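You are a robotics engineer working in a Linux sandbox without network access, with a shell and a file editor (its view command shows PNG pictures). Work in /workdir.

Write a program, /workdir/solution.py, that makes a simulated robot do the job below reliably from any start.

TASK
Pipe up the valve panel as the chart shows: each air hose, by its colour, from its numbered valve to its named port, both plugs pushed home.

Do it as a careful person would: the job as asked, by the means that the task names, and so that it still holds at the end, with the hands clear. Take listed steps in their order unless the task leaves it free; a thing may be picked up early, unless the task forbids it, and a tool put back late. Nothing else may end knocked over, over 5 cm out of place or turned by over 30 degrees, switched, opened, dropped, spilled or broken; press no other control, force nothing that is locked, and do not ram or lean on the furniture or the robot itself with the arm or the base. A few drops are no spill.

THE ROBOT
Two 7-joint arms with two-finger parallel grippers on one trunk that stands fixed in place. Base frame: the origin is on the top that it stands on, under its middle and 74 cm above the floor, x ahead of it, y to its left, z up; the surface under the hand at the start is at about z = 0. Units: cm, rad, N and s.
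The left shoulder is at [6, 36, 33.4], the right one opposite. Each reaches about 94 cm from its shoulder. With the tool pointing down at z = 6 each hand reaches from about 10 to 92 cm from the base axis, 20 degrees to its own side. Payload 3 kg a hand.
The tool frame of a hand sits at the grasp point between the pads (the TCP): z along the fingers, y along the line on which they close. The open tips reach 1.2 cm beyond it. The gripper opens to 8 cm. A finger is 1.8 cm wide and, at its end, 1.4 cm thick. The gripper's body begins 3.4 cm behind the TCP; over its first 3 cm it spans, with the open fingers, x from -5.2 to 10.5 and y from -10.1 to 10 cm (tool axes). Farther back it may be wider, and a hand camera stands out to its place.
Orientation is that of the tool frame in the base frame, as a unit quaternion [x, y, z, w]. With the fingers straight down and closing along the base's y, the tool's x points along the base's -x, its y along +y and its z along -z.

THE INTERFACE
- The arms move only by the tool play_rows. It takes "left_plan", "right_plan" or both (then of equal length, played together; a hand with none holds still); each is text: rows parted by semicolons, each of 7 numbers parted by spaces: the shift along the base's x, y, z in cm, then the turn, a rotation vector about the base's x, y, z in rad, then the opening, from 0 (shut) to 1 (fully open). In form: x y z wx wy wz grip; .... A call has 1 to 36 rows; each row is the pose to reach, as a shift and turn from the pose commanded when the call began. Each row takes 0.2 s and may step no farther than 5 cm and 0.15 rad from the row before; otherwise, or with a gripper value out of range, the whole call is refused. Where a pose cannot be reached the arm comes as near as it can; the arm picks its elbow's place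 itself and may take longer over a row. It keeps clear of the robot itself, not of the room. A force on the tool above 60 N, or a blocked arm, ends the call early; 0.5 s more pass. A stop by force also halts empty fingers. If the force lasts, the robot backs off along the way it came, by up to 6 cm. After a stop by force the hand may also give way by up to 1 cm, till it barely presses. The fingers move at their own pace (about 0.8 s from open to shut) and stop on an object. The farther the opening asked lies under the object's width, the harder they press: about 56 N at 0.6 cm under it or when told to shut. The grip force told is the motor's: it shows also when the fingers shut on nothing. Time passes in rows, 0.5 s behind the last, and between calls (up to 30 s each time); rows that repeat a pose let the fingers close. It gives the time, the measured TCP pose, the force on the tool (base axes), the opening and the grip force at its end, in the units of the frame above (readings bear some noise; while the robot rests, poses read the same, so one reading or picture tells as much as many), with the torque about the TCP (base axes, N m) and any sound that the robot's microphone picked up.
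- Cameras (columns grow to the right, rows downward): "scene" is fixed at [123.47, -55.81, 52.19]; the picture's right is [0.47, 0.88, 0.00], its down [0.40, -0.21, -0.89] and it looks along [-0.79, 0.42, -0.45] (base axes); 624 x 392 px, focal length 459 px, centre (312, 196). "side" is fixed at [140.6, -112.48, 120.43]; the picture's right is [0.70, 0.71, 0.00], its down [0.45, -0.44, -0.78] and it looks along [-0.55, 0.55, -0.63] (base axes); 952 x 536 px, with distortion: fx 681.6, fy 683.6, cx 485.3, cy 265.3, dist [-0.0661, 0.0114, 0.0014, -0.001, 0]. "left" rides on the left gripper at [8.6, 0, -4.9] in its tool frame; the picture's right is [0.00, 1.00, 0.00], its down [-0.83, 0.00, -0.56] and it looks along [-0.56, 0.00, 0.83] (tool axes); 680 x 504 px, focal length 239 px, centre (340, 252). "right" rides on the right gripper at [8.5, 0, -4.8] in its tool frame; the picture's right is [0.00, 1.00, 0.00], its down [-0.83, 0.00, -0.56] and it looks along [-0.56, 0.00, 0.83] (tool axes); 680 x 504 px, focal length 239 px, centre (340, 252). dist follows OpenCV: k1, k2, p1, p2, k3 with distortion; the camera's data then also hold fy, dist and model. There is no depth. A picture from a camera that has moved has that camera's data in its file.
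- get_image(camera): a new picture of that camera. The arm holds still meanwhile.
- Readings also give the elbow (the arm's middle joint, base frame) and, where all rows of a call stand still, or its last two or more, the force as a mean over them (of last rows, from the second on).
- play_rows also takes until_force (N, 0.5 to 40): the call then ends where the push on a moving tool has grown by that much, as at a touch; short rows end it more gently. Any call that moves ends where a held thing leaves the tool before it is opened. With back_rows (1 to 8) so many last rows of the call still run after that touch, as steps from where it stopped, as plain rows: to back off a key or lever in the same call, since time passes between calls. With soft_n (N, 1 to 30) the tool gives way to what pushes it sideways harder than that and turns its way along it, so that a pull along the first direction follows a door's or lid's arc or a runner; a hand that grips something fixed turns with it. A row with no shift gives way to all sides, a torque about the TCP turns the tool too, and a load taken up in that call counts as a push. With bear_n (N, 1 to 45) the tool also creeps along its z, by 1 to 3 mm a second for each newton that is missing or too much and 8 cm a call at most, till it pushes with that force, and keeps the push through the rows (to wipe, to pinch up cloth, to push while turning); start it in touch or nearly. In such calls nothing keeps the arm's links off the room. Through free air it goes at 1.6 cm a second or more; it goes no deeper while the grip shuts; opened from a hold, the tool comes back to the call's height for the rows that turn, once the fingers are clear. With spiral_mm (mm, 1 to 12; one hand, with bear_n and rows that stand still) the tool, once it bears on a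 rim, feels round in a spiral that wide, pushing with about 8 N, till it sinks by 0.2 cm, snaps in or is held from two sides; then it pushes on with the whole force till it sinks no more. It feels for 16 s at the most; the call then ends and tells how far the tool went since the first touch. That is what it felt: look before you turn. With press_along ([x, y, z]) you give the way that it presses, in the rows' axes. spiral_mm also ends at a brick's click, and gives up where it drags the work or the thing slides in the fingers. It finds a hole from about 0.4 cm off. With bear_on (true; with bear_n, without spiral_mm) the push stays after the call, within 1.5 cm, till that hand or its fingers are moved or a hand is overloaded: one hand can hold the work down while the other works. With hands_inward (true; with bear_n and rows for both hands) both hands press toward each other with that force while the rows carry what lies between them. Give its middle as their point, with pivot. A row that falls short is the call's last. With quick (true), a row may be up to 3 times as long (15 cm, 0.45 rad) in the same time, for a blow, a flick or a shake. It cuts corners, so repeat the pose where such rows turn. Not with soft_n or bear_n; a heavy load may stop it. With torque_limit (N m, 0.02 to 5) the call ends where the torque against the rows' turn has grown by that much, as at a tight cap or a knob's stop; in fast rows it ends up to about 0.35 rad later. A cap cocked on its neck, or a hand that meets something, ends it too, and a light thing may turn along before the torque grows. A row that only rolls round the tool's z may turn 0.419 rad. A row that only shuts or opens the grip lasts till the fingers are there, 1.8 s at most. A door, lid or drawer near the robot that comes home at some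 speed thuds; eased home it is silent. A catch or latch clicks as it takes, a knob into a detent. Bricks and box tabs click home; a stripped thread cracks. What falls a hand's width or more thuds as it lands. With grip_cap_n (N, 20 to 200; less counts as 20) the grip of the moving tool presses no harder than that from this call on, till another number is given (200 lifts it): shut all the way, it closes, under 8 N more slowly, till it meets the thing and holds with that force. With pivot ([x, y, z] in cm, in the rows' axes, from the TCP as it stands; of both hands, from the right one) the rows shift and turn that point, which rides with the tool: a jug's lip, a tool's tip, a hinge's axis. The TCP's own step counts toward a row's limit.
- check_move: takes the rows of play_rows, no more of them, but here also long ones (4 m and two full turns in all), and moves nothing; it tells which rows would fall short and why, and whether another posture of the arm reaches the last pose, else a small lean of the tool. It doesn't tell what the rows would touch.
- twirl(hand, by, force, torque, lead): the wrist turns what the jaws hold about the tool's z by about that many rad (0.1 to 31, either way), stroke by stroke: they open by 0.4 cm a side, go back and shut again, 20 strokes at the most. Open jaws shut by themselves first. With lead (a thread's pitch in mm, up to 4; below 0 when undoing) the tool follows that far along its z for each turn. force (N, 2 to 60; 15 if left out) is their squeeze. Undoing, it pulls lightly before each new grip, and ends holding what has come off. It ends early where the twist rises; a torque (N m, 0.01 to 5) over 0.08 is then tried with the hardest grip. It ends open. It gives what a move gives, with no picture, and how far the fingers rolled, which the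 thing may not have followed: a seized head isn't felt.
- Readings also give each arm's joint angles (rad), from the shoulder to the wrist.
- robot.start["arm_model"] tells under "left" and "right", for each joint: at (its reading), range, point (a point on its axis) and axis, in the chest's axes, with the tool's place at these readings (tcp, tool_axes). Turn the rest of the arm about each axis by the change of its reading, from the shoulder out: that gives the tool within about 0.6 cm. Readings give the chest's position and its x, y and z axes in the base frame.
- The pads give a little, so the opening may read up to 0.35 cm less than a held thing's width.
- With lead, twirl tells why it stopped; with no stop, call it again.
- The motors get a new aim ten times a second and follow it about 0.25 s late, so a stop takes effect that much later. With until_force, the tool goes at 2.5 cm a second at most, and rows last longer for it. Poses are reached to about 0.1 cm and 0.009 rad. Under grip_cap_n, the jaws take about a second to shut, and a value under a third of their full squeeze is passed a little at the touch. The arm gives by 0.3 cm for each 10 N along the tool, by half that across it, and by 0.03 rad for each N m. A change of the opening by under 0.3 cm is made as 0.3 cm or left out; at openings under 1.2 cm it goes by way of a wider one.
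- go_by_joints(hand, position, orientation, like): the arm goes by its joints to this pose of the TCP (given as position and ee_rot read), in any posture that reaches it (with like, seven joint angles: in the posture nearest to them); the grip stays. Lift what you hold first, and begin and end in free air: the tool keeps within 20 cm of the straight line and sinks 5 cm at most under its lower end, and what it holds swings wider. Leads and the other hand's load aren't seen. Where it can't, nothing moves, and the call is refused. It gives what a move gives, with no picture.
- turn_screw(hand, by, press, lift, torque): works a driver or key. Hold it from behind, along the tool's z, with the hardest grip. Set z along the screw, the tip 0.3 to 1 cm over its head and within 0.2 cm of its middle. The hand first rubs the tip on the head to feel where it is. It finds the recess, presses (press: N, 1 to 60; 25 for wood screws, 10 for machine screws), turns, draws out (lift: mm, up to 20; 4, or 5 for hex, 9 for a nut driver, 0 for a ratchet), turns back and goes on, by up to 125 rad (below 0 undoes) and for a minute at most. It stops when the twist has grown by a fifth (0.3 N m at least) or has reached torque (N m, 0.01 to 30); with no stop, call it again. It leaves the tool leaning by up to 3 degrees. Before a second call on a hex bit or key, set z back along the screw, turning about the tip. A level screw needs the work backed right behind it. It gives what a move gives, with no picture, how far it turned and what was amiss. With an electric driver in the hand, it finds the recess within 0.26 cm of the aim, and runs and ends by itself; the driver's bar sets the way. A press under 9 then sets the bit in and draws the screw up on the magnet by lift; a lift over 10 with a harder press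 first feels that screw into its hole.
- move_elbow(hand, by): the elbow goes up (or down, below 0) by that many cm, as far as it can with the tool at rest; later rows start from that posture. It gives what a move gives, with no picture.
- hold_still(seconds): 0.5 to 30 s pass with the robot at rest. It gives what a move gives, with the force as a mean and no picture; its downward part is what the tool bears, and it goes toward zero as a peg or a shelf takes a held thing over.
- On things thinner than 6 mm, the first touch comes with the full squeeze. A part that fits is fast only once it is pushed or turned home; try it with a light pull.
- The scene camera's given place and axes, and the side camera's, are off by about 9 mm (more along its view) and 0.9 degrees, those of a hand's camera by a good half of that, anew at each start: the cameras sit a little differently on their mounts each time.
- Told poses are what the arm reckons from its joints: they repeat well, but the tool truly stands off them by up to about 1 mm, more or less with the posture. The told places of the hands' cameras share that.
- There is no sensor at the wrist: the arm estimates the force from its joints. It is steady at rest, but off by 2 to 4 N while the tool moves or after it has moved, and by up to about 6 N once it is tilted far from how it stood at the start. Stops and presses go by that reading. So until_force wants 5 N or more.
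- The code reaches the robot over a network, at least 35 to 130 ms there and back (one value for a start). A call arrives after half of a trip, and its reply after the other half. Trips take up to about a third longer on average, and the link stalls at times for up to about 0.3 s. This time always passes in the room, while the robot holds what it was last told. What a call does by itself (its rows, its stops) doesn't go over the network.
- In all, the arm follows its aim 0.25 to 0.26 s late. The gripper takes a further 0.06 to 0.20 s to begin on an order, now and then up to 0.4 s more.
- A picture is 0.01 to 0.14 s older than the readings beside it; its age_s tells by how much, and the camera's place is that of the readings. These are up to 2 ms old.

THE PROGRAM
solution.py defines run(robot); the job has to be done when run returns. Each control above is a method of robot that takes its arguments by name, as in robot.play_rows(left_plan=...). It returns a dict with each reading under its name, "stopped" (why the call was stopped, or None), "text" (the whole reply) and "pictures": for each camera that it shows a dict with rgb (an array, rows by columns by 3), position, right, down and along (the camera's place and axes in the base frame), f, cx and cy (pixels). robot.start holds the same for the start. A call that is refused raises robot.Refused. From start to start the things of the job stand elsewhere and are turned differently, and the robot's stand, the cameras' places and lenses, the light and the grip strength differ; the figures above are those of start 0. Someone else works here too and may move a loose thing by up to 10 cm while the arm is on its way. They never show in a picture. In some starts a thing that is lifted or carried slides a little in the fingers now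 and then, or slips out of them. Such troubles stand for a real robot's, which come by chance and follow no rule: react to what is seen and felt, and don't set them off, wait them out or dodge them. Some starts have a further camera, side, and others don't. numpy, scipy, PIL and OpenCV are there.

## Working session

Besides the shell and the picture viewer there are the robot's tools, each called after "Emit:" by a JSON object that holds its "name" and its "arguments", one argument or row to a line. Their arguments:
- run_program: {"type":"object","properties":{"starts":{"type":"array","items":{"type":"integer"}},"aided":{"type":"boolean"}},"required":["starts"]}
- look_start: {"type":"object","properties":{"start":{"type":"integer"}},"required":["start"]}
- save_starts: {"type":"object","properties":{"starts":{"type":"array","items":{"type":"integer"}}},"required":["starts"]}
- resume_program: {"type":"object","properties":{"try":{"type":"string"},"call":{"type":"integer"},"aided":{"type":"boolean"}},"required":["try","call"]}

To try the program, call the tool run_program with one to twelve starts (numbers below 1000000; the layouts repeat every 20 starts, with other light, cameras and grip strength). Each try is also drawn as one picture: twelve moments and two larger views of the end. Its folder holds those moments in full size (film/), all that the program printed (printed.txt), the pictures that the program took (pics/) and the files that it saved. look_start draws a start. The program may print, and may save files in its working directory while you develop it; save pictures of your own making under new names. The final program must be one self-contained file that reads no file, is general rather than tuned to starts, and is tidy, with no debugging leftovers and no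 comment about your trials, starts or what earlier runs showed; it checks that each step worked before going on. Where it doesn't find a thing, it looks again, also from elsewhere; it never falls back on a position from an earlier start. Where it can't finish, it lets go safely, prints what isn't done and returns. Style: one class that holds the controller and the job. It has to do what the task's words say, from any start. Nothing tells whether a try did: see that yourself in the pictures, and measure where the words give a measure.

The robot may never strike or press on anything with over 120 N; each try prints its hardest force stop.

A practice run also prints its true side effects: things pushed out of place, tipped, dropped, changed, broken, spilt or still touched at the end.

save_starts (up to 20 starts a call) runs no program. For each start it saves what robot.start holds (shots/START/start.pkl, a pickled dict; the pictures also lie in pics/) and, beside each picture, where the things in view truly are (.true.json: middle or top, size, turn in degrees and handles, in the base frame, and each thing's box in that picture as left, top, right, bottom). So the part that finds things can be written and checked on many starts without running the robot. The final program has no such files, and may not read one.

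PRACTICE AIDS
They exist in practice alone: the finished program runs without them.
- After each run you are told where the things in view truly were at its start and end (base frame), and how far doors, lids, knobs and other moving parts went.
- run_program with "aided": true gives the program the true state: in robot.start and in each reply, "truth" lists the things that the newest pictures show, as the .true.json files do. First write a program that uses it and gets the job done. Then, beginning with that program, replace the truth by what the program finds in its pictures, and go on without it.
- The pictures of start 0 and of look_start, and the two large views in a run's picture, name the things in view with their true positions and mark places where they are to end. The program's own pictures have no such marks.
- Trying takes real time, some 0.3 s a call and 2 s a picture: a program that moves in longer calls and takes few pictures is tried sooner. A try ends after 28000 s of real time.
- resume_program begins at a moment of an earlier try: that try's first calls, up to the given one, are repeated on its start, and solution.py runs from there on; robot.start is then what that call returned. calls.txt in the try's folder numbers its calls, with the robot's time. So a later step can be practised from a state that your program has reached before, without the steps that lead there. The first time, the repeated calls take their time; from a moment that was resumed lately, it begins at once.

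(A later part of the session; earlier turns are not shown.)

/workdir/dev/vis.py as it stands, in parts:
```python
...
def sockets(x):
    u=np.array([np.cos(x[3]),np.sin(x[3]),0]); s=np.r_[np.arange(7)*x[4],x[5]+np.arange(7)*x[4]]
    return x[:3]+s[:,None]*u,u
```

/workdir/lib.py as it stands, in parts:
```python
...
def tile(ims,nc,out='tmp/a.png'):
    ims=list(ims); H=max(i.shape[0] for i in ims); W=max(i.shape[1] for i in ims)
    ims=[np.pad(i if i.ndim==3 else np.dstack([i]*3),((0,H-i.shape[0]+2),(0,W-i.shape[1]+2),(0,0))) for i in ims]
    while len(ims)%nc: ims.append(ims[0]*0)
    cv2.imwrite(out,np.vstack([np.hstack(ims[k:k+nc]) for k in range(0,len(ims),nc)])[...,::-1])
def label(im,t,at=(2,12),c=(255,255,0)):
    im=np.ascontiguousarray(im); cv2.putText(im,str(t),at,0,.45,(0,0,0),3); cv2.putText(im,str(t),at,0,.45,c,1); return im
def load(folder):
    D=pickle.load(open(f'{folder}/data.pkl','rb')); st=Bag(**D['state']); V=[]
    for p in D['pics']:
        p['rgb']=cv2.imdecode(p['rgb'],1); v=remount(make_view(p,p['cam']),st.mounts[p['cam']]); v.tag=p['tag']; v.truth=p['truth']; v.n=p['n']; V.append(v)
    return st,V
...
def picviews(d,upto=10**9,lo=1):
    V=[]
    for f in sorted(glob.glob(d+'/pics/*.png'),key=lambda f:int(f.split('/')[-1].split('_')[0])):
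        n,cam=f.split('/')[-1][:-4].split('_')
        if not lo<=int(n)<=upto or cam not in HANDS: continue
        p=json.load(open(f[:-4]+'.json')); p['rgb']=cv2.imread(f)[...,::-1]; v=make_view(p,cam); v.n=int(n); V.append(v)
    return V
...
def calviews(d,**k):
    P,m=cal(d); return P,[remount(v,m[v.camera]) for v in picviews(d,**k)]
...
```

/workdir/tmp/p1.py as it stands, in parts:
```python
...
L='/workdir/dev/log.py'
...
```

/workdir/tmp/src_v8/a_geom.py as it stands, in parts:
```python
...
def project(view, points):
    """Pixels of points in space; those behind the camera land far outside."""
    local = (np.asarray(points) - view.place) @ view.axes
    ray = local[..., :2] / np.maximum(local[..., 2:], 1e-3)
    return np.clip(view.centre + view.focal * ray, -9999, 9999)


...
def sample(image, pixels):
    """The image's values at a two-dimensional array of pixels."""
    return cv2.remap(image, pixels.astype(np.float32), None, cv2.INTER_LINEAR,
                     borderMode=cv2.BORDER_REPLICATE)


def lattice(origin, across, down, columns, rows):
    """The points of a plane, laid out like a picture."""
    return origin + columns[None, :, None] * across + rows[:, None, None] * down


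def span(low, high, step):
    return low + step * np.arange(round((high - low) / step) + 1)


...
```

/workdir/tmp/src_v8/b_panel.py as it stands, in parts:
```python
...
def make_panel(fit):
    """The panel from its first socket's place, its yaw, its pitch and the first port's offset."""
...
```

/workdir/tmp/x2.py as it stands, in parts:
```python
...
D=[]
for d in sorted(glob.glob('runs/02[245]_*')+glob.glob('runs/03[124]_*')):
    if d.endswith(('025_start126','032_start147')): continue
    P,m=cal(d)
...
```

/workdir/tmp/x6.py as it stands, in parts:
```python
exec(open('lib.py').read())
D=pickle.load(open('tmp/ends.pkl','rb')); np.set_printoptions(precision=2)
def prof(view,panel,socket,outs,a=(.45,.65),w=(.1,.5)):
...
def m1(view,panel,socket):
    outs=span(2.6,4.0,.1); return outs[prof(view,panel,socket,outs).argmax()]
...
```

View /workdir/tmp/a.png

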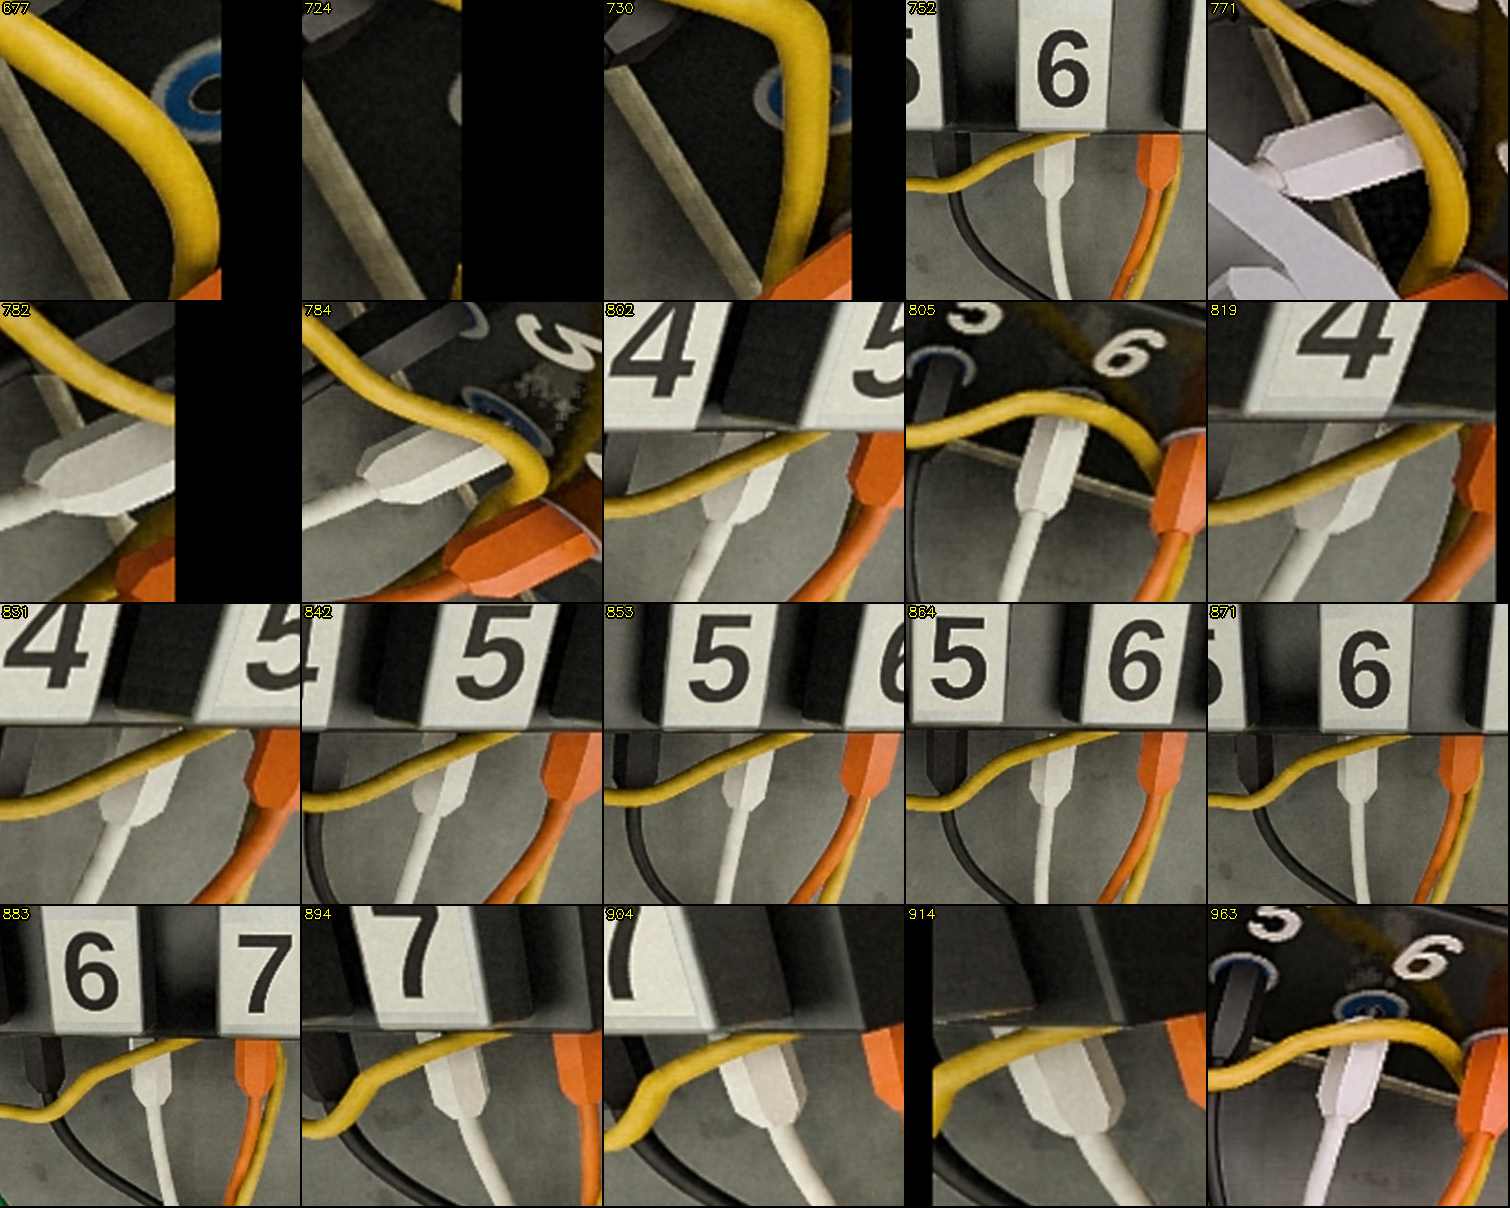

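```bash
cd /workdir && sed -n 1,249p src/c_hoses.py
```

```text
# ---------------------------------------------------------------- the hoses


def hue_and_chroma(colours):
    red, green, blue = np.moveaxis(colours, -1, 0)
    a, b = red - (green + blue) / 2, 0.866 * (green - blue)
    return (np.degrees(np.arctan2(b, a)) + 60) % 360 - 60, np.hypot(a, b)


def split_red_from_orange(hues):
    """The hue midway between red and orange in this light, which shifts both along with yellow."""
    split = max(span(-2, 30, 1), key=lambda hue: sum(
        np.log1p(ramp(abs(hues - hue - peak), 9, 2).sum()) for peak in (-10, 10, 32)))
    for _ in range(6):
        red, orange = hues[abs(hues - split + 9) < 9], hues[abs(hues - split - 9) < 9]
        if min(len(red), len(orange)) > 100:
            split = (np.median(red) + np.median(orange)) / 2
    return split


def name_hues(hue, split, spare=0):
    """For each colour, which hues belong to it."""
    bands = {"red": (split - 22, split), "orange": (split, split + 20), "yellow": (split + 20, 65),
             "green": (105, 170), "blue": (190, 235)}
    return {colour: ramp(np.minimum(hue - low, high - hue) + spare, -2, 2)
            for colour, (low, high) in bands.items()}


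def colour_signs(picture, step, palette):
    """For each colour: how strongly a hose and a plug of it show, and the least that counts as full."""
    balanced = picture / np.median(picture, axis=(0, 1))
    grey = np.uint8(np.clip(100 * balanced.mean(-1), 1, 255))
    near = cv2.morphologyEx(cv2.blur(grey, (3, 3)), cv2.MORPH_CLOSE, disc(1.5 / step))
    ground = cv2.medianBlur(near, 2 * round(4.5 / step) + 1)
    hue, chroma = hue_and_chroma(balanced * 100 / np.maximum(ground, 80)[..., None])
    neutral, smooth = ramp(chroma, 0.2, 0.1), cv2.GaussianBlur(grey, (0, 0), 0.08 / step)
    glow = smooth / ground - 1
    ridge = smooth / cv2.morphologyEx(smooth, cv2.MORPH_OPEN, disc(1.2 / step)) - 1
    if palette is None:
        contrast = np.quantile(neutral * np.minimum(glow, ridge), 1 - 10 / step ** 2 / grey.size)
        palette = Bag(split=split_red_from_orange(hue[chroma > 0.3]), white=np.clip(contrast, 0.05, 0.33))
    hoses, plugs = name_hues(hue, palette.split), name_hues(hue, palette.split, 4)
    signs = {colour: (hoses[colour] * chroma, plugs[colour] * chroma, 0.33) for colour in hoses}
    white = (neutral * ramp(glow, 0.2 * palette.white - 0.04, 0.55 * palette.white - 0.01)
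             * ramp(ridge / palette.white, 0.2, 0.8))
    light = grey / np.maximum(0.5 * ground + 0.5 * np.minimum(near, ground), 70)
    dark = np.float32(neutral * np.minimum(0.7 - light, 0.34))
    black = neutral * cv2.morphologyEx(dark, cv2.MORPH_CLOSE, disc(0.45 / step))
    black = cv2.morphologyEx(black, cv2.MORPH_OPEN, disc(0.21 / step - 1))
    return {**signs, "white": (white, white, 1), "black": (black, black, 0.34)}, palette


def map_table(view, panel, middle, size, step, palette=None):
    """The table from above, as layers of likeness (0 to 1) for each colour."""
    corner = middle - size[0] / 2 * panel.along + size[1] / 2 * panel.inward
    points = lattice(corner, panel.along, -panel.inward, *(span(0, side, step) for side in size))
    pixels, coarse = project(view, points), cv2.resize(points, (2 * size[0], 2 * size[1]))
    sight = np.min([room_distance(panel, coarse + part * (view.place - coarse))
                    for part in span(0, 0.7, 0.1)], axis=0)
    plates = np.maximum(abs(points[..., 0] - 2) - 4, abs(abs(points[..., 1]) - 36)) < 11
    seen = in_frame(view, pixels) & (cv2.resize(sight, points.shape[1::-1]) > 0.8)
    picture = sample(cv2.GaussianBlur(view.rgb, (0, 0), 0.6), pixels)
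    picture[~seen] = np.median(picture[seen], axis=0) if seen.any() else 128
    signs, palette = colour_signs(picture, step, palette)
    layers, plugs = {}, {}
    for colour, (hose, plug, least) in signs.items():
        valid = seen & ~plates if colour == "black" else seen
        full = max(np.quantile(hose * valid, 1 - 2 / (size[0] * size[1])), least)
        layers[colour], plugs[colour] = (ramp(sign * valid, 0.25 * full, 0.8 * full) for sign in (hose, plug))
    others = {colour: np.max([layers[name] for name in layers if name != colour], axis=0)
              * (1 - plugs[colour]) for colour in layers}
    return Bag(corner=corner, axes=np.column_stack([panel.along, -panel.inward]) / step, step=step,
               points=points, layers=layers, plugs=plugs, others=others, seen=seen, palette=palette,
               eye=view.place, picture=picture)


def read_map(table, layer, points):
    pixels = (points - table.corner) @ table.axes
    return map_coordinates(layer, np.moveaxis(pixels[..., ::-1], -1, 0), order=1, mode="nearest")


def patch(place, heading, lengthwise, crosswise):
    """The points of a level rectangle, laid out about a place and a heading."""
    return lattice(place, level(heading), level(heading + np.pi / 2), lengthwise, crosswise)


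def crowding(table, colour, place, heading, long, wide):
    """The area (cm2) that other hoses cover in a rectangle with these half sides."""
    points = patch(place, heading, span(-long, long, 0.2), span(-wide, wide, 0.2))
    return 0.04 * (read_map(table, table.others[colour], points) > 0.6).sum()


def hemmed_in(table, plug):
    """Whether another hose lies where the fingers have to stand beside this plug."""
    middle = plug.place - GRIP_BACK * level(plug.heading)
    return crowding(table, plug.colour, middle, plug.heading, 1.2, 2.6) > 0.15


def centre_on_hose(table, colour, place, heading):
    """The middle of the hose that passes near a place; None if there is none."""
    points = patch(place, heading, span(-0.8, 0.8, 0.2), span(-3, 3, 0.05))
    profile = np.convolve(read_map(table, table.plugs[colour], points).mean(1),
                          np.hanning(17) / 8, "same")
    return points[profile.argmax()].mean(0) if profile.max() > 0.3 else None


def straddle(table, colour, place, heading, widest=OPEN):
    """Where fingers that close across a heading tread on and take in the least of other hoses."""
    lengthwise, aside = span(-1.1, 1.1, 0.1), span(-6, 6, 0.1)
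    points = patch(place, heading, lengthwise, aside)
    own, others = ((ramp(read_map(table, layers[colour], points), 0.3, 0.8)
                    * ramp(abs(lengthwise), 1.2, 0.5)).max(1) for layers in (table.plugs, table.others))
    apart = aside - aside[:, None]
    trodden = ((np.maximum(own, abs(aside) < 0.35) * ramp(abs(apart), 1.2, 0.5)).max(1) ** 2
               + (others * ramp(abs(apart), 1.0, 0.3)).max(1) ** 2)
    strays = abs(np.cumsum(others) - others[aside < 0].sum()) / 6
    costs = 10 * trodden + 10 * strays + 0.2 * abs(aside)
    costs = np.where((aside[:, None] < -1.25) & (aside > 1.25) & (apart < widest + FINGER),
                     costs[:, None] + costs, np.inf)
    low, high = aside[list(np.unravel_index(costs.argmin(), costs.shape))]
    return Bag(place=place + (low + high) / 2 * level(heading + np.pi / 2),
               opening=high - low - FINGER, cost=costs.min())


def dragged(line, index, steps, swings):
    """How a hose comes to lie if its point at index is carried by each step and turned by each swing."""
    lines = np.tile(line @ [1, 1j, 0], (len(steps), 1))
    for _ in range(4):
        old = lines.copy()
        lines[:, index] += steps @ [1, 1j, 0] / 4
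        for k in [*range(index - 1, -1, -1), *range(index + 1, len(line))]:
            last = k + np.sign(index - k)
            link = old[:, k] - old[:, last] + 1e-9
            trailing = np.angle(8 + (old[:, last] - lines[:, last]) / link)
            stiff = np.exp(-((k - index) / 11) ** 2)
            lines[:, k] = lines[:, last] + link * np.exp(1j * (stiff * swings / 4 + (1 - stiff) * trailing))
    return np.stack([lines.real, lines.imag, np.full(lines.shape, line[0, 2])], -1)


def follow(table, gain, place):
    """The smooth line from a place that gathers the most gain: its score and its points."""
    bends, headings = span(-0.5, 0.5, 0.1), np.arange(6) * np.pi / 3
    lines, scores = np.tile(place, (6, 1, 1)), np.zeros(6)
    best, line = 0, lines[0]
    for _ in range(HOSE_LENGTH + 8):
        headings = (headings[:, None] + bends).ravel()
        lines = np.repeat(lines, len(bends), axis=0)
        ends = lines[:, -1] + np.column_stack([np.cos(headings), np.sin(headings), 0 * headings])
        again = np.linalg.norm(lines - ends[:, None], axis=-1).min(1) < 0.8
        scores = (scores[:, None] - 3 * bends ** 2).ravel() + read_map(table, gain, ends) - again
        order = np.argsort(-scores)
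        cells = np.round(np.column_stack([ends[:, :2] * 3, headings * 5])) @ [1e6, 1e3, 1]
        keep = order[np.sort(np.unique(cells[order], return_index=True)[1])[:80]]
        lines = np.concatenate([lines, ends[:, None]], axis=1)[keep]
        headings, scores = headings[keep], scores[keep]
        if scores[0] > best:
            best, line = scores[0], lines[0]
    return best, line


def longest_stretch(table, colour, layer):
    """The longest unbroken run of hose in a layer; it may pass under other hoses."""
    covered = np.maximum(table.others[colour], ~table.seen)
    gain = np.maximum(layer, 0.15 * covered) - 0.25
    gain[[0, -1]] = gain[:, [0, -1]] = -0.25
    _, pieces, sizes, _ = cv2.connectedComponentsWithStats(np.uint8(layer > 0.4))
    found = [(0, np.empty((0, 3)))]
    for piece in 1 + np.argsort(-sizes[1:, cv2.CC_STAT_AREA])[:3]:
        seed = table.points[pieces == piece][layer[pieces == piece].argmax()]
        if not any((np.linalg.norm(line - seed, axis=1) < 1).any() for _, line in found):
            found.append(follow(table, gain, follow(table, gain, seed)[1][-1]))
    return max(found, key=lambda pair: pair[0])[1]


def gap_cost(table, line, more):
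    """How unlikely it is that one stretch of hose goes on as the other; hidden parts count little."""
    open_table = cv2.erode(np.uint8(table.seen), disc(1.2 / table.step))
    seen = read_map(table, open_table, np.linspace(line[-1], more[0], 12)).mean()
    return np.linalg.norm(line[-1] - more[0]) * (0.2 + 0.8 * seen)


def find_hose(table, colour):
    """Points a centimetre apart along the hose of this colour, as far as it shows."""
    layer = cv2.GaussianBlur(table.layers[colour], (0, 0), 0.15 / table.step)
    line = longest_stretch(table, colour, layer)
    while 8 < len(line) < HOSE_LENGTH - 3:
        pixels = np.int32((line - table.corner) @ table.axes)
        cv2.polylines(layer, [pixels], False, 0, round(1.8 / table.step))
        more = longest_stretch(table, colour, layer)
        if len(more) < 4:
            break
        line, more = min(product((line, line[::-1]), (more, more[::-1])),
                         key=lambda pair: gap_cost(table, *pair))
        gap = round(np.linalg.norm(line[-1] - more[0]))
        if gap_cost(table, line, more) > 6 or len(line) + gap + len(more) > HOSE_LENGTH + 9:
            break
        line = np.vstack([line, np.linspace(line[-1], more[0], gap + 1)[1:-1], more])
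    return line


def plug_pattern():
    """Where a plug and its hose's end show their colour from above, and how much that counts."""
    lengthwise, crosswise = span(-4.0, 3.4, 0.15), span(-1.35, 1.35, 0.15)
    ahead, aside = np.meshgrid(lengthwise, abs(crosswise))
    radius = np.interp(ahead, [-2.3, -1.6], [0.33, 0.78])
    shown = ramp(aside - radius, 0.15, -0.15) * ramp(ahead, 0.9, 0.6)
    weight = np.where(ahead < -2.6, 0.6, 1.0) * ~((aside < 0.5) & (ahead > 0.9) & (ahead < 2.3))
    return Bag(lengthwise=lengthwise, crosswise=crosswise, shown=shown,
               weight=weight / np.linalg.norm(weight * shown))


PLUG_PATTERN = plug_pattern()


def fit_plug(table, colour, place, heading):
    """The plug of this colour near a place and heading, with the share of it that fits badly."""
    pattern, nudges = PLUG_PATTERN, 0.03 * np.eye(3)

    def misfits(values):
        points = patch(np.r_[values[:2], 0], values[2], pattern.lengthwise, pattern.crosswise)
        shown = read_map(table, table.plugs[colour], points)
        covered = read_map(table, table.others[colour], points)
        return (pattern.weight * (shown - pattern.shown) * (1 - 0.4 * covered)).ravel()

    def slopes(values):
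        return np.transpose([misfits(values + n) - misfits(values - n) for n in nudges]) / 0.06

    spots = patch(place, heading, span(-2.4, 1.8, 0.6), span(-1, 1, 0.5)).reshape(-1, 3)
    start = min((np.r_[spot[:2], heading + swing] for spot in spots for swing in (-0.3, 0, 0.3)),
                key=lambda values: (misfits(values) ** 2).sum())
    fit = least_squares(misfits, start, slopes, max_nfev=15)
    return Bag(colour=colour, place=np.r_[fit.x[:2], table.corner[2]], heading=fit.x[2],
               pitch=0.0, doubt=2 * fit.cost, eye=table.eye)


def in_depth(plug, again):
    """A plug with its height and pitch, from two sightings that both took it to lie flat."""
    ray = plug.place - plug.eye
    first, second = (np.cross(p.place - p.eye, level(p.heading)) for p in (plug, again))
    place = plug.eye + ray * (second @ (again.eye - plug.eye)) / (second @ ray)
    axis = unit(np.cross(first, second))
    axis *= np.sign(axis @ level(plug.heading))
    lift, pitch = place[2] - plug.place[2], 0.8 * np.arcsin(axis[2]) + 0.03
    if again.doubt > 0.3 or not -1.2 < lift < 4 or abs(pitch) > 0.5 or lift < 0.2 and abs(pitch) < 0.08:
        return plug
    return Bag(**{**vars(plug), "place": place if lift > 0 else plug.place, "heading": bearing(axis),
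                  "pitch": pitch})
```

```bash
cd /workdir && export OMP_NUM_THREADS=1 && cat > tmp/x8.py <<'E'
src=open('tmp/x6.py').read().split("ok=np")[0]; exec(src)
ims=[]
for x in D:
    P=make_panel(x['fit'])
    for s in range(14):
        v=x['views'][s//7]; r=m1(v,P,P.sockets[s])
        if r>3.05:
            im=sample(v.rgb,project(v,lattice(P.sockets[s],P.along,-P.inward,span(-2.5,2.5,.025),span(-1.6,5.4,.025))))
            im[round((2.9+1.6)/.025),[*range(0,50),*range(150,200)]]=(255,0,255)
            ims.append(label(im,'%s s%d %.1f'%(x['name'],s,r)))
tile(ims,7)
E
python3 tmp/x8.py
```

```text
(no output)
```

View /workdir/tmp/a.png

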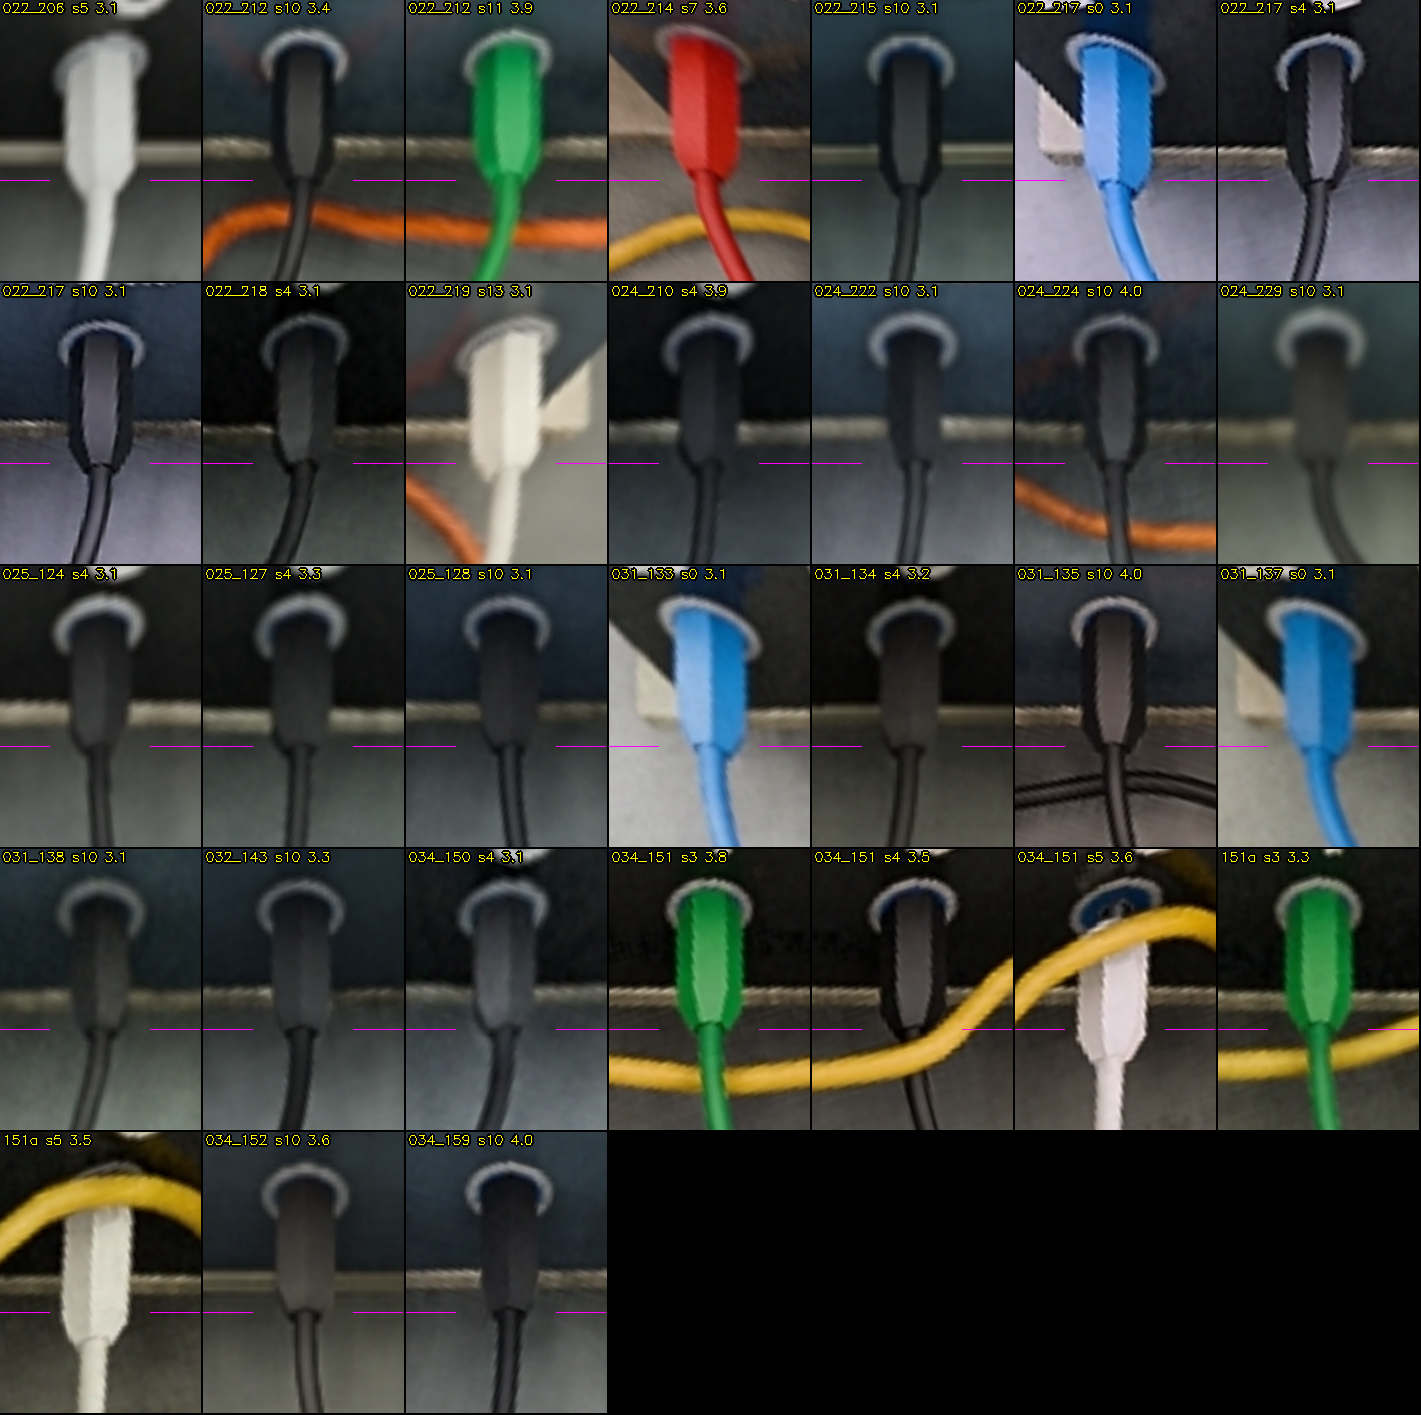

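```bash
cd /workdir && export OMP_NUM_THREADS=1 && cat > tmp/x9.py <<'E'
exec(open('lib.py').read())
D=pickle.load(open('tmp/ends.pkl','rb')); np.set_printoptions(precision=2)
def m5(view,panel,socket,b=(3.15,3.3),f=(2.3,2.5),g=(2.6,4.6),thr=1.0,fl=(.35,.55)):
    def colours(aside,out):
        return np.float32(sample(view.rgb,project(view,lattice(socket,panel.along,-panel.inward,aside,span(*out,.05)))))
    ground=np.median(colours(span(-2,2,.1),g),axis=(0,1)); w=0
    for side in (-1,1):
        body=np.median(colours(side*span(*fl,.05),f),axis=(0,1))
        a=span(0,1,.05); c=colours(side*a,b).mean(0)
        like=np.linalg.norm(c-body,axis=1)<0.5*thr*np.linalg.norm(ground-body)
        w+=a[like].max(initial=0)
    return w
def m6(view,panel,socket,b=(3.15,3.3),f=(2.3,2.5),g=(2.6,4.6),fl=(.4,.55)):
    def colour(aside,out):
        return np.median(sample(view.rgb,project(view,lattice(socket,panel.along,-panel.inward,aside,span(*out,.05)))),axis=(0,1))
    ground=colour(span(-2,2,.1),g); r=[]
    for side in (-1,1):
        body,behind=(colour(side*span(*fl,.05),o) for o in (f,b))
        r.append(np.linalg.norm(behind-body)/np.linalg.norm(ground-body))
    return -max(r)
ok=np.array([x['name'][:3]!='022' and '151' not in x['name'] for x in D])
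if __name__=='__main__':
  for name,f in (('m5',m5),('m5b',lambda *x:m5(*x,b=(3.1,3.2))),('m6',m6),('m6b',lambda *x:m6(*x,b=(3.05,3.2),fl=(.45,.6)))):
    print(name)
    for shift in (0,.65):
        R=np.array([[f(x['views'][s//7],make_panel(x['fit']),make_panel(x['fit']).sockets[s]+shift*make_panel(x['fit']).inward) for s in range(14)] for x in D])
        print(np.percentile(R[ok],[50,95,100] if not shift else [0,5,50],axis=0))
        if not shift: print(R[['151' in x['name'] for x in D]][:,3:7])
E
python3 tmp/x9.py
```

```text
m5
[[0.35 0.4  0.55 0.45 0.65 0.6  0.5  0.4  0.6  0.5  0.55 0.35 0.5  0.5 ]
 [0.63 0.55 0.6  0.55 1.43 0.7  0.65 0.65 0.65 0.55 1.25 0.5  0.6  0.68]
 [0.75 0.6  0.65 0.6  1.8  0.75 0.7  0.7  0.7  0.6  1.95 0.55 0.65 0.8 ]]
[[0.45 0.3  1.45 0.75]
 [0.4  0.   1.4  0.45]]
[[0.95 1.1  1.15 0.7  0.65 1.35 1.05 1.   1.1  1.05 0.   0.95 1.   1.1 ]
 [1.05 1.15 1.23 0.85 0.73 1.4  1.1  1.05 1.3  1.05 0.7  0.98 1.1  1.23]
 [1.35 1.25 1.4  1.05 1.   1.45 1.4  1.35 1.4  1.2  1.3  1.05 1.4  1.4 ]]
m5b
[[0.35 0.45 0.55 0.5  0.7  0.65 0.5  0.45 0.6  0.5  0.65 0.35 0.55 0.55]
 [0.65 0.6  0.7  0.6  1.42 0.8  0.7  0.73 0.73 0.6  1.35 0.5  0.65 0.8 ]
 [0.85 0.65 0.7  0.7  1.55 0.85 0.8  0.85 0.8  0.6  2.   0.6  0.75 0.9 ]]
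[[0.45 0.4  1.6  0.8 ]
 [0.45 0.   1.5  0.5 ]]
[[1.05 1.15 1.2  0.75 0.75 1.4  1.1  1.1  1.2  1.15 0.   1.   1.05 1.15]
 [1.1  1.2  1.33 0.88 0.75 1.48 1.18 1.12 1.38 1.15 0.8  1.05 1.2  1.28]
 [1.4  1.35 1.45 1.1  1.1  1.55 1.45 1.4  1.5  1.25 1.35 1.15 1.45 1.5 ]]
m6
[[-1.02 -0.97 -1.08 -1.04 -1.04 -1.12 -0.95 -0.95 -1.07 -1.06 -0.94 -1.15 -1.05 -1.13]
 [-0.9  -0.86 -0.96 -0.97 -0.87 -0.96 -0.81 -0.82 -0.95 -0.95 -0.77 -1.02 -0.92 -1.03]
 [-0.88 -0.84 -0.91 -0.86 -0.24 -0.92 -0.76 -0.75 -0.9  -0.92 -0.5  -1.01 -0.9  -0.94]]
[[-1.16 -3.78 -0.12 -0.93]
 [-1.4  -1.01 -0.04 -0.83]]
[[ -1.45  -0.63  -0.45  -1.12 -20.8   -0.29  -0.69  -1.04  -0.48  -0.65 -29.36  -0.96  -0.74  -0.51]
 [ -0.82  -0.5   -0.42  -0.84 -14.85  -0.17  -0.59  -0.87  -0.32  -0.61 -12.27  -0.83  -0.5   -0.31]
 [ -0.16  -0.19  -0.29  -0.55  -2.97  -0.06  -0.14  -0.15  -0.15  -0.41  -1.78  -0.59  -0.2   -0.07]]
m6b
[[-1.05 -0.99 -1.07 -1.02 -0.98 -1.14 -0.99 -0.97 -1.1  -1.07 -0.89 -1.17 -1.09 -1.14]
 [-0.91 -0.86 -0.93 -0.92 -0.72 -0.97 -0.87 -0.81 -0.96 -0.94 -0.74 -0.98 -0.95 -1.02]
 [-0.85 -0.84 -0.84 -0.8  -0.35 -0.83 -0.68 -0.71 -0.87 -0.91 -0.59 -0.91 -0.79 -0.9 ]]
[[-1.18 -3.64 -0.12 -0.86]
 [-1.22 -1.09 -0.05 -0.77]]
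[[ -1.34  -0.58  -0.44  -1.12 -25.76  -0.31  -0.54  -0.59  -0.4   -0.54 -12.21  -0.9   -0.55  -0.98]
 [ -0.63  -0.52  -0.39  -0.69 -13.04  -0.14  -0.34  -0.46  -0.27  -0.53  -4.67  -0.84  -0.37  -0.37]
 [ -0.13  -0.22  -0.26  -0.28  -2.98  -0.06  -0.12  -0.11  -0.14  -0.38  -0.51  -0.58  -0.19  -0.06]]
```

```bash
cd /workdir && export OMP_NUM_THREADS=1 && cat > tmp/y1.py <<'E'
exec(open('lib.py').read())
D=[]
for d in sorted(glob.glob('runs/02[45]_*')+glob.glob('runs/03[124]_*')):
    if d.endswith(('025_start126','032_start147')): continue
    ns=sorted(int(f.split('/')[-1].split('_')[0]) for f in glob.glob(d+'/pics/*.png'))
    P,V=calviews(d,lo=ns[-22])
    W=[]
    for s in range(14):
        c=[v for v in V[:-2] if abs((v.place-P.sockets[s])@P.along)<4.5 and v.place[2]-P.table<28]
        W.append(min(c[::-1],key=lambda v:round(abs((v.place-P.sockets[s])@P.along)/2)) if c else None)
    D.append(dict(name=d[5:].replace('start',''),fit=P.fit,views=W))
pickle.dump(D,open('tmp/ends2.pkl','wb')); print(len(D))
for x in D[::5]:
    P=make_panel(x['fit']); print(x['name'],[None if v is None else tuple(np.round((v.place-P.sockets[s])@P.axes).astype(int).tolist()) for s,v in enumerate(x['views'])])
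ims=[]
for x in D:
    P=make_panel(x['fit'])
    for s in (4,10):
        v=x['views'][s]
        if v is None: continue
        im=sample(v.rgb,project(v,lattice(P.sockets[s],P.along,-P.inward,span(-2,2,.04),span(0,5.4,.04))))
        im[round((2.9)/.04),[*range(0,20),*range(80,100)]]=(255,0,255)
        ims.append(label(im,'%s'%(x['name'])))
tile(ims,14)
E
python3 tmp/y1.py
```

```text
52
024_210 [(0, 4, 17), (0, 4, 17), (0, 4, 17), (0, 4, 17), (0, 4, 17), (0, 4, 17), (0, 4, 17), (0, 4, 17), (0, 4, 17), (-1, -1, 18), (0, 4, 17), (0, 4, 17), (0, 4, 17), (0, 4, 17)]
024_223 [(0, 3, 18), (0, 3, 18), (0, 3, 18), (0, 3, 18), (0, 3, 18), (0, 3, 18), (0, 3, 18), (0, 3, 18), (0, 3, 18), (0, 3, 16), (0, 3, 17), (0, 3, 16), (0, 3, 16), (0, 3, 18)]
025_120 [(0, 3, 18), (0, 3, 17), (0, 3, 18), (0, 3, 18), (0, 3, 18), (0, 3, 18), (0, 3, 18), (0, 3, 18), (0, 3, 18), (0, 3, 18), (-1, 3, 18), (0, 3, 18), (0, 3, 18), (0, 1, 19)]
025_125 [(0, 3, 17), (0, 3, 17), (0, 3, 17), (0, 3, 17), (0, 3, 17), (0, 3, 17), (0, 3, 17), (0, 3, 17), (0, 3, 17), (0, 4, 17), (0, 4, 17), (0, 3, 17), (0, 3, 17), (0, 3, 17)]
031_129 [(0, 3, 17), (0, 3, 17), (0, 3, 17), (0, 3, 17), (0, 3, 17), (0, 3, 17), (0, 3, 17), (0, 3, 17), (0, 3, 17), (0, 3, 17), (0, 3, 17), (0, 3, 17), (0, 3, 17), (0, 3, 17)]
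031_134 [(0, 3, 17), (0, 3, 17), (0, 3, 17), (0, 3, 17), (0, 3, 17), (0, 3, 17), (0, 3, 17), (0, 3, 17), (0, 3, 17), (0, 3, 17), (0, 3, 17), (0, 3, 17), (0, 1, 18), (0, 3, 17)]
031_139 [(0, 3, 17), (0, 3, 17), (0, 3, 17), (0, 3, 17), (0, 3, 17), (0, 3, 17), (0, 3, 17), (0, 3, 17), (0, 3, 17), (0, 3, 17), (0, 3, 18), (0, 3, 18), (0, 3, 18), (0, 3, 18)]
032_144 [(0, -12, 12), (0, 3, 17), (0, 3, 17), (0, 3, 17), (0, 3, 17), (0, 3, 17), (0, 3, 17), (0, 3, 17), (0, 3, 17), (0, 3, 17), (0, 3, 17), (0, 3, 17), (0, 3, 17), (0, 3, 17)]
034_147 [(0, 4, 17), (0, 3, 17), (0, 4, 17), (0, 3, 17), (0, 4, 17), (0, 3, 17), (0, 4, 17), (-1, 2, 17), (-1, 2, 17), (-1, 2, 17), (-1, 3, 17), (0, -14, 11), (0, 1, 18), (0, 1, 18)]
034_154 [(0, 3, 18), (0, 3, 18), (0, 3, 17), (0, 3, 18), (0, 3, 18), (0, 3, 17), (0, 3, 18), (0, 3, 18), (0, 3, 18), (0, 3, 17), (0, 3, 18), (0, 3, 17), (0, 0, 19), (0, 3, 17)]
034_159 [(-1, 3, 17), (-1, 3, 17), (0, 3, 17), (-1, 3, 17), (0, 3, 17), (-1, 3, 17), (-1, 3, 17), (-1, 4, 17), (-1, 3, 17), (-1, 4, 17), (0, 4, 17), (0, 3, 17), (0, 4, 17), (0, 4, 17)]
```

View /workdir/tmp/a.png

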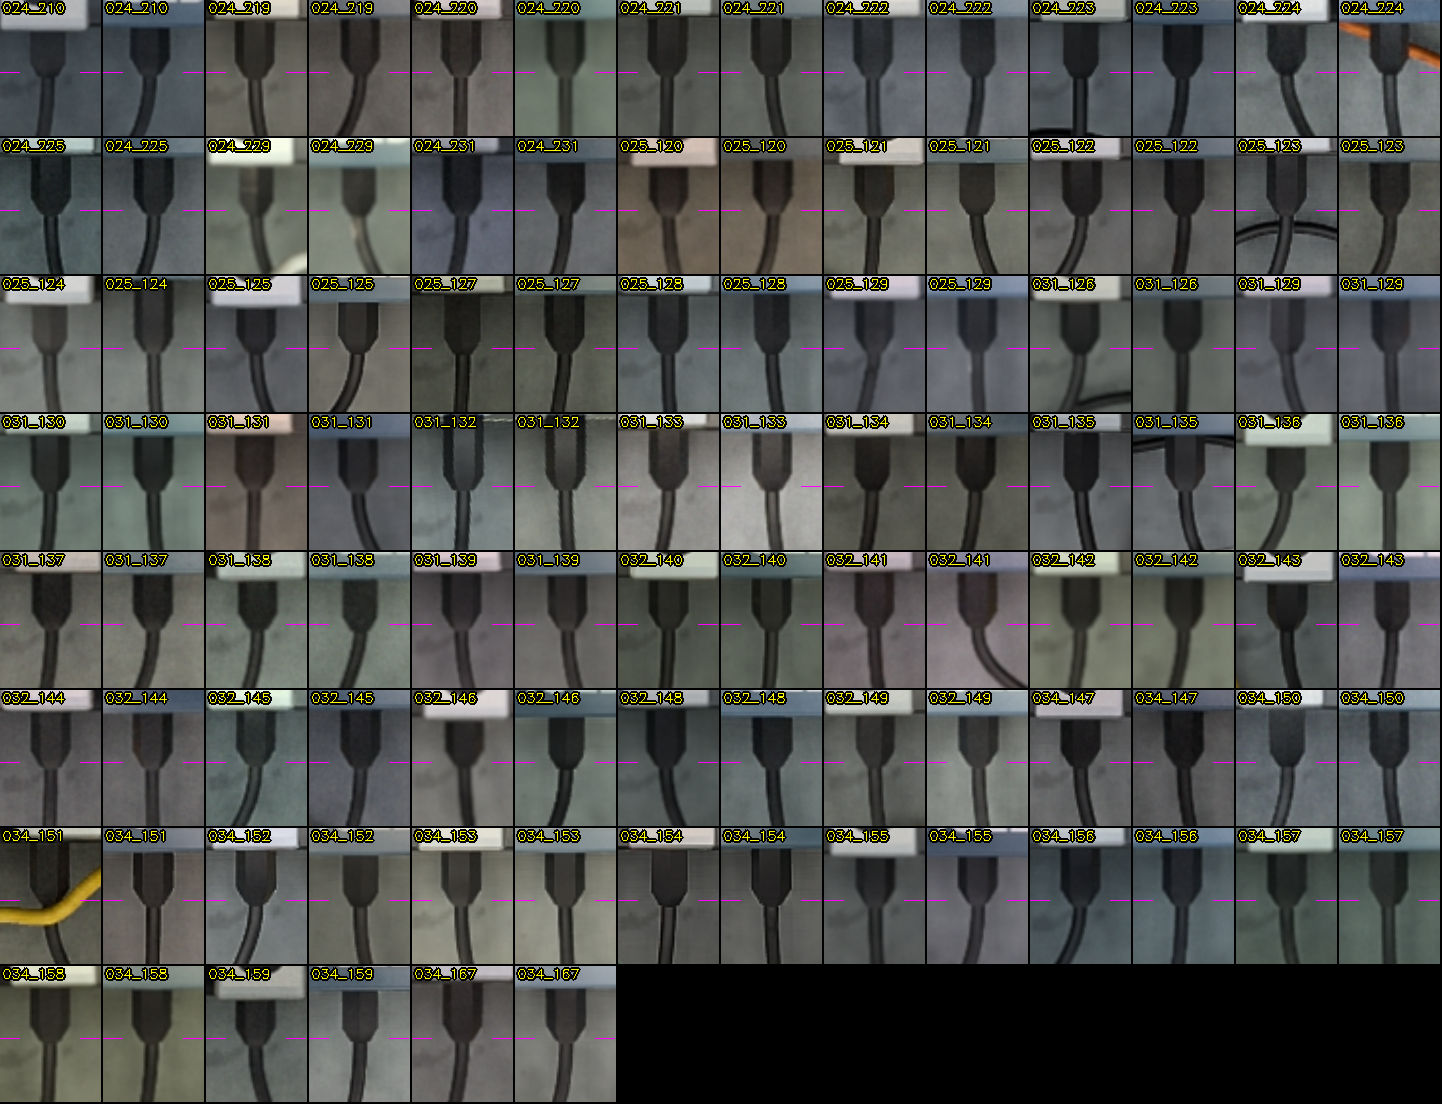

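```bash
cd /workdir && export OMP_NUM_THREADS=1 && cat > tmp/y2.py <<'E'
exec(open('lib.py').read())
np.set_printoptions(precision=2)
def m7(view,panel,socket,a=(.4,.65),mode='mean',f=(1.7,2.3)):
    def colours(aside,out):
        return np.float32(sample(view.rgb,project(view,lattice(socket,panel.along,-panel.inward,aside,span(*out,.05)))))
    ground=np.median(colours(span(-2,2,.1),(3.0,5)),axis=(0,1)); L=[]
    for side in (-1,1):
        body=np.median(colours(side*span(*a,.05),f),axis=(0,1))-ground
        L.append(np.clip((colours(side*span(*a,.05),(2.3,4.3))-ground)@body/(body@body),0,1).mean(1))
    if mode=='mean': return 2.3+.05*np.minimum.accumulate(np.mean(L,0)>.6).sum()
    if mode=='min': return 2.3+.05*np.minimum.accumulate(np.min(L,0)>.5).sum()
    if mode=='cum': return 2.3+.05*np.argmax(np.cumsum(np.mean(L,0)-.6))
    if mode=='cummin': return 2.3+.05*np.argmax(np.cumsum(np.min(L,0)-.5))
if __name__=='__main__':
 for fn in ('ends2','ends'):
  D=pickle.load(open(f'tmp/{fn}.pkl','rb'))
  ok=np.array([x['name'][:3]!='022' and '151' not in x['name'] for x in D])
  for mode in ('mean','min','cum','cummin'):
    print(fn,mode); f=lambda *x:m7(*x,mode=mode)
    for shift in (0,.65):
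        R=np.array([[f(x['views'][s//7 if fn=='ends' else s],make_panel(x['fit']),make_panel(x['fit']).sockets[s]+shift*make_panel(x['fit']).inward) for s in range(14)] for x in D])
        print(np.percentile(R[ok],[50,100] if not shift else [0,5],axis=0))
        if not shift: print(R[['151' in x['name'] for x in D]][:,3:7])
E
python3 tmp/y2.py
```

```text
ends2 mean
[[2.8  2.8  2.85 2.75 2.8  2.85 2.75 2.8  2.8  2.75 2.8  2.75 2.8  2.85]
 [2.95 2.9  2.95 2.9  2.9  3.   2.85 2.85 2.9  2.85 2.9  2.9  2.9  2.95]]
[[2.8  2.85 3.35 2.85]]
[[2.3  2.3  3.35 2.3  3.35 3.35 3.3  3.25 3.3  3.3  3.3  3.25 3.3  3.35]
 [3.3  3.32 3.4  3.3  3.35 3.45 3.35 3.32 3.35 3.3  3.32 3.27 3.3  3.4 ]]
ends2 min
[[2.8  2.8  2.85 2.8  2.8  2.85 2.8  2.8  2.8  2.8  2.8  2.75 2.8  2.85]
 [3.   2.9  2.95 2.95 2.9  2.95 2.9  2.9  2.9  2.9  2.9  2.95 2.9  3.  ]]
[[2.9  2.9  3.3  2.85]]
[[2.3  2.3  3.3  2.3  3.3  3.3  3.3  3.25 3.3  3.25 3.2  3.2  3.25 3.2 ]
 [3.3  3.3  3.38 3.27 3.32 3.4  3.35 3.32 3.35 3.32 3.3  3.25 3.35 3.35]]
ends2 cum
[[2.75 2.75 2.8  2.7  2.75 2.8  2.7  2.75 2.75 2.7  2.75 2.7  2.75 2.8 ]
 [2.9  2.85 2.9  2.85 2.85 2.95 2.8  2.8  2.85 2.8  2.85 2.85 2.85 2.9 ]]
[[2.75 2.8  3.3  2.8 ]]
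[[2.3  2.3  3.3  3.15 3.3  3.3  3.25 3.2  3.25 3.25 3.25 3.2  3.25 3.3 ]
 [3.25 3.27 3.35 3.25 3.3  3.4  3.3  3.27 3.3  3.25 3.27 3.22 3.25 3.35]]
ends2 cummin
[[2.75 2.75 2.8  2.75 2.75 2.8  2.75 2.75 2.75 2.75 2.75 2.7  2.75 2.8 ]
 [2.95 2.85 2.9  2.9  2.85 2.9  2.85 2.85 2.85 2.85 2.85 2.9  2.85 2.95]]
[[2.85 2.85 3.25 2.8 ]]
[[2.3  2.3  3.25 2.3  3.25 3.25 3.25 3.2  3.25 3.2  3.15 3.15 3.2  3.15]
 [3.25 3.25 3.32 3.22 3.27 3.35 3.3  3.27 3.3  3.27 3.25 3.2  3.3  3.3 ]]
ends mean
[[2.85 2.8  2.85 2.85 3.05 2.9  2.85 2.85 2.85 2.8  2.95 2.75 2.85 2.85]
 [3.05 2.9  2.95 2.95 3.35 3.   2.95 3.   3.   2.9  3.5  2.9  3.   3.  ]]
[[2.75 2.95 3.6  2.85]
 [2.8  2.3  3.5  2.95]]
[[3.35 3.35 3.4  3.15 2.3  3.45 3.4  3.35 3.4  3.35 2.3  3.15 3.4  3.4 ]
 [3.4  3.35 3.45 3.4  2.5  3.52 3.45 3.4  3.45 3.35 2.65 3.25 3.45 3.45]]
ends min
[[2.8  2.8  2.9  2.9  2.95 2.9  2.8  2.8  2.85 2.8  3.   2.7  2.8  2.85]
 [2.95 2.95 3.   3.05 3.35 3.   3.   3.   3.   2.95 3.45 2.95 2.95 2.95]]
[[2.8  2.9  3.45 2.8 ]
 [2.85 2.3  3.35 2.7 ]]
[[3.3  3.3  3.4  3.05 2.3  3.4  3.3  3.3  3.35 3.3  2.3  3.   3.35 3.3 ]
 [3.35 3.35 3.4  3.4  2.3  3.45 3.4  3.3  3.4  3.35 2.3  3.15 3.4  3.35]]
ends cum
[[2.8  2.75 2.8  2.8  3.   2.85 2.8  2.8  2.8  2.75 2.9  2.7  2.8  2.8 ]
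 [3.   2.85 2.9  2.9  3.3  2.95 2.9  2.95 2.95 2.85 3.5  2.85 2.95 2.95]]
[[2.7  2.9  3.55 2.8 ]
 [2.75 2.3  3.45 2.9 ]]
[[3.3  3.3  3.35 3.1  2.3  3.4  3.35 3.3  3.35 3.3  2.3  3.1  3.35 3.35]
 [3.35 3.3  3.4  3.35 2.55 3.48 3.4  3.35 3.4  3.3  2.97 3.2  3.4  3.4 ]]
ends cummin
[[2.75 2.75 2.85 2.85 2.9  2.85 2.75 2.75 2.8  2.75 2.95 2.65 2.75 2.8 ]
 [2.9  2.9  2.95 3.   3.3  2.95 2.95 2.95 2.95 2.9  3.45 2.9  2.9  2.9 ]]
[[2.75 2.85 3.4  2.75]
 [2.8  2.3  3.3  2.65]]
[[3.25 3.25 3.35 3.   2.3  3.35 3.25 3.25 3.3  3.25 2.3  2.95 3.3  3.25]
 [3.3  3.3  3.35 3.35 2.3  3.4  3.35 3.25 3.35 3.3  2.65 3.1  3.35 3.3 ]]
```

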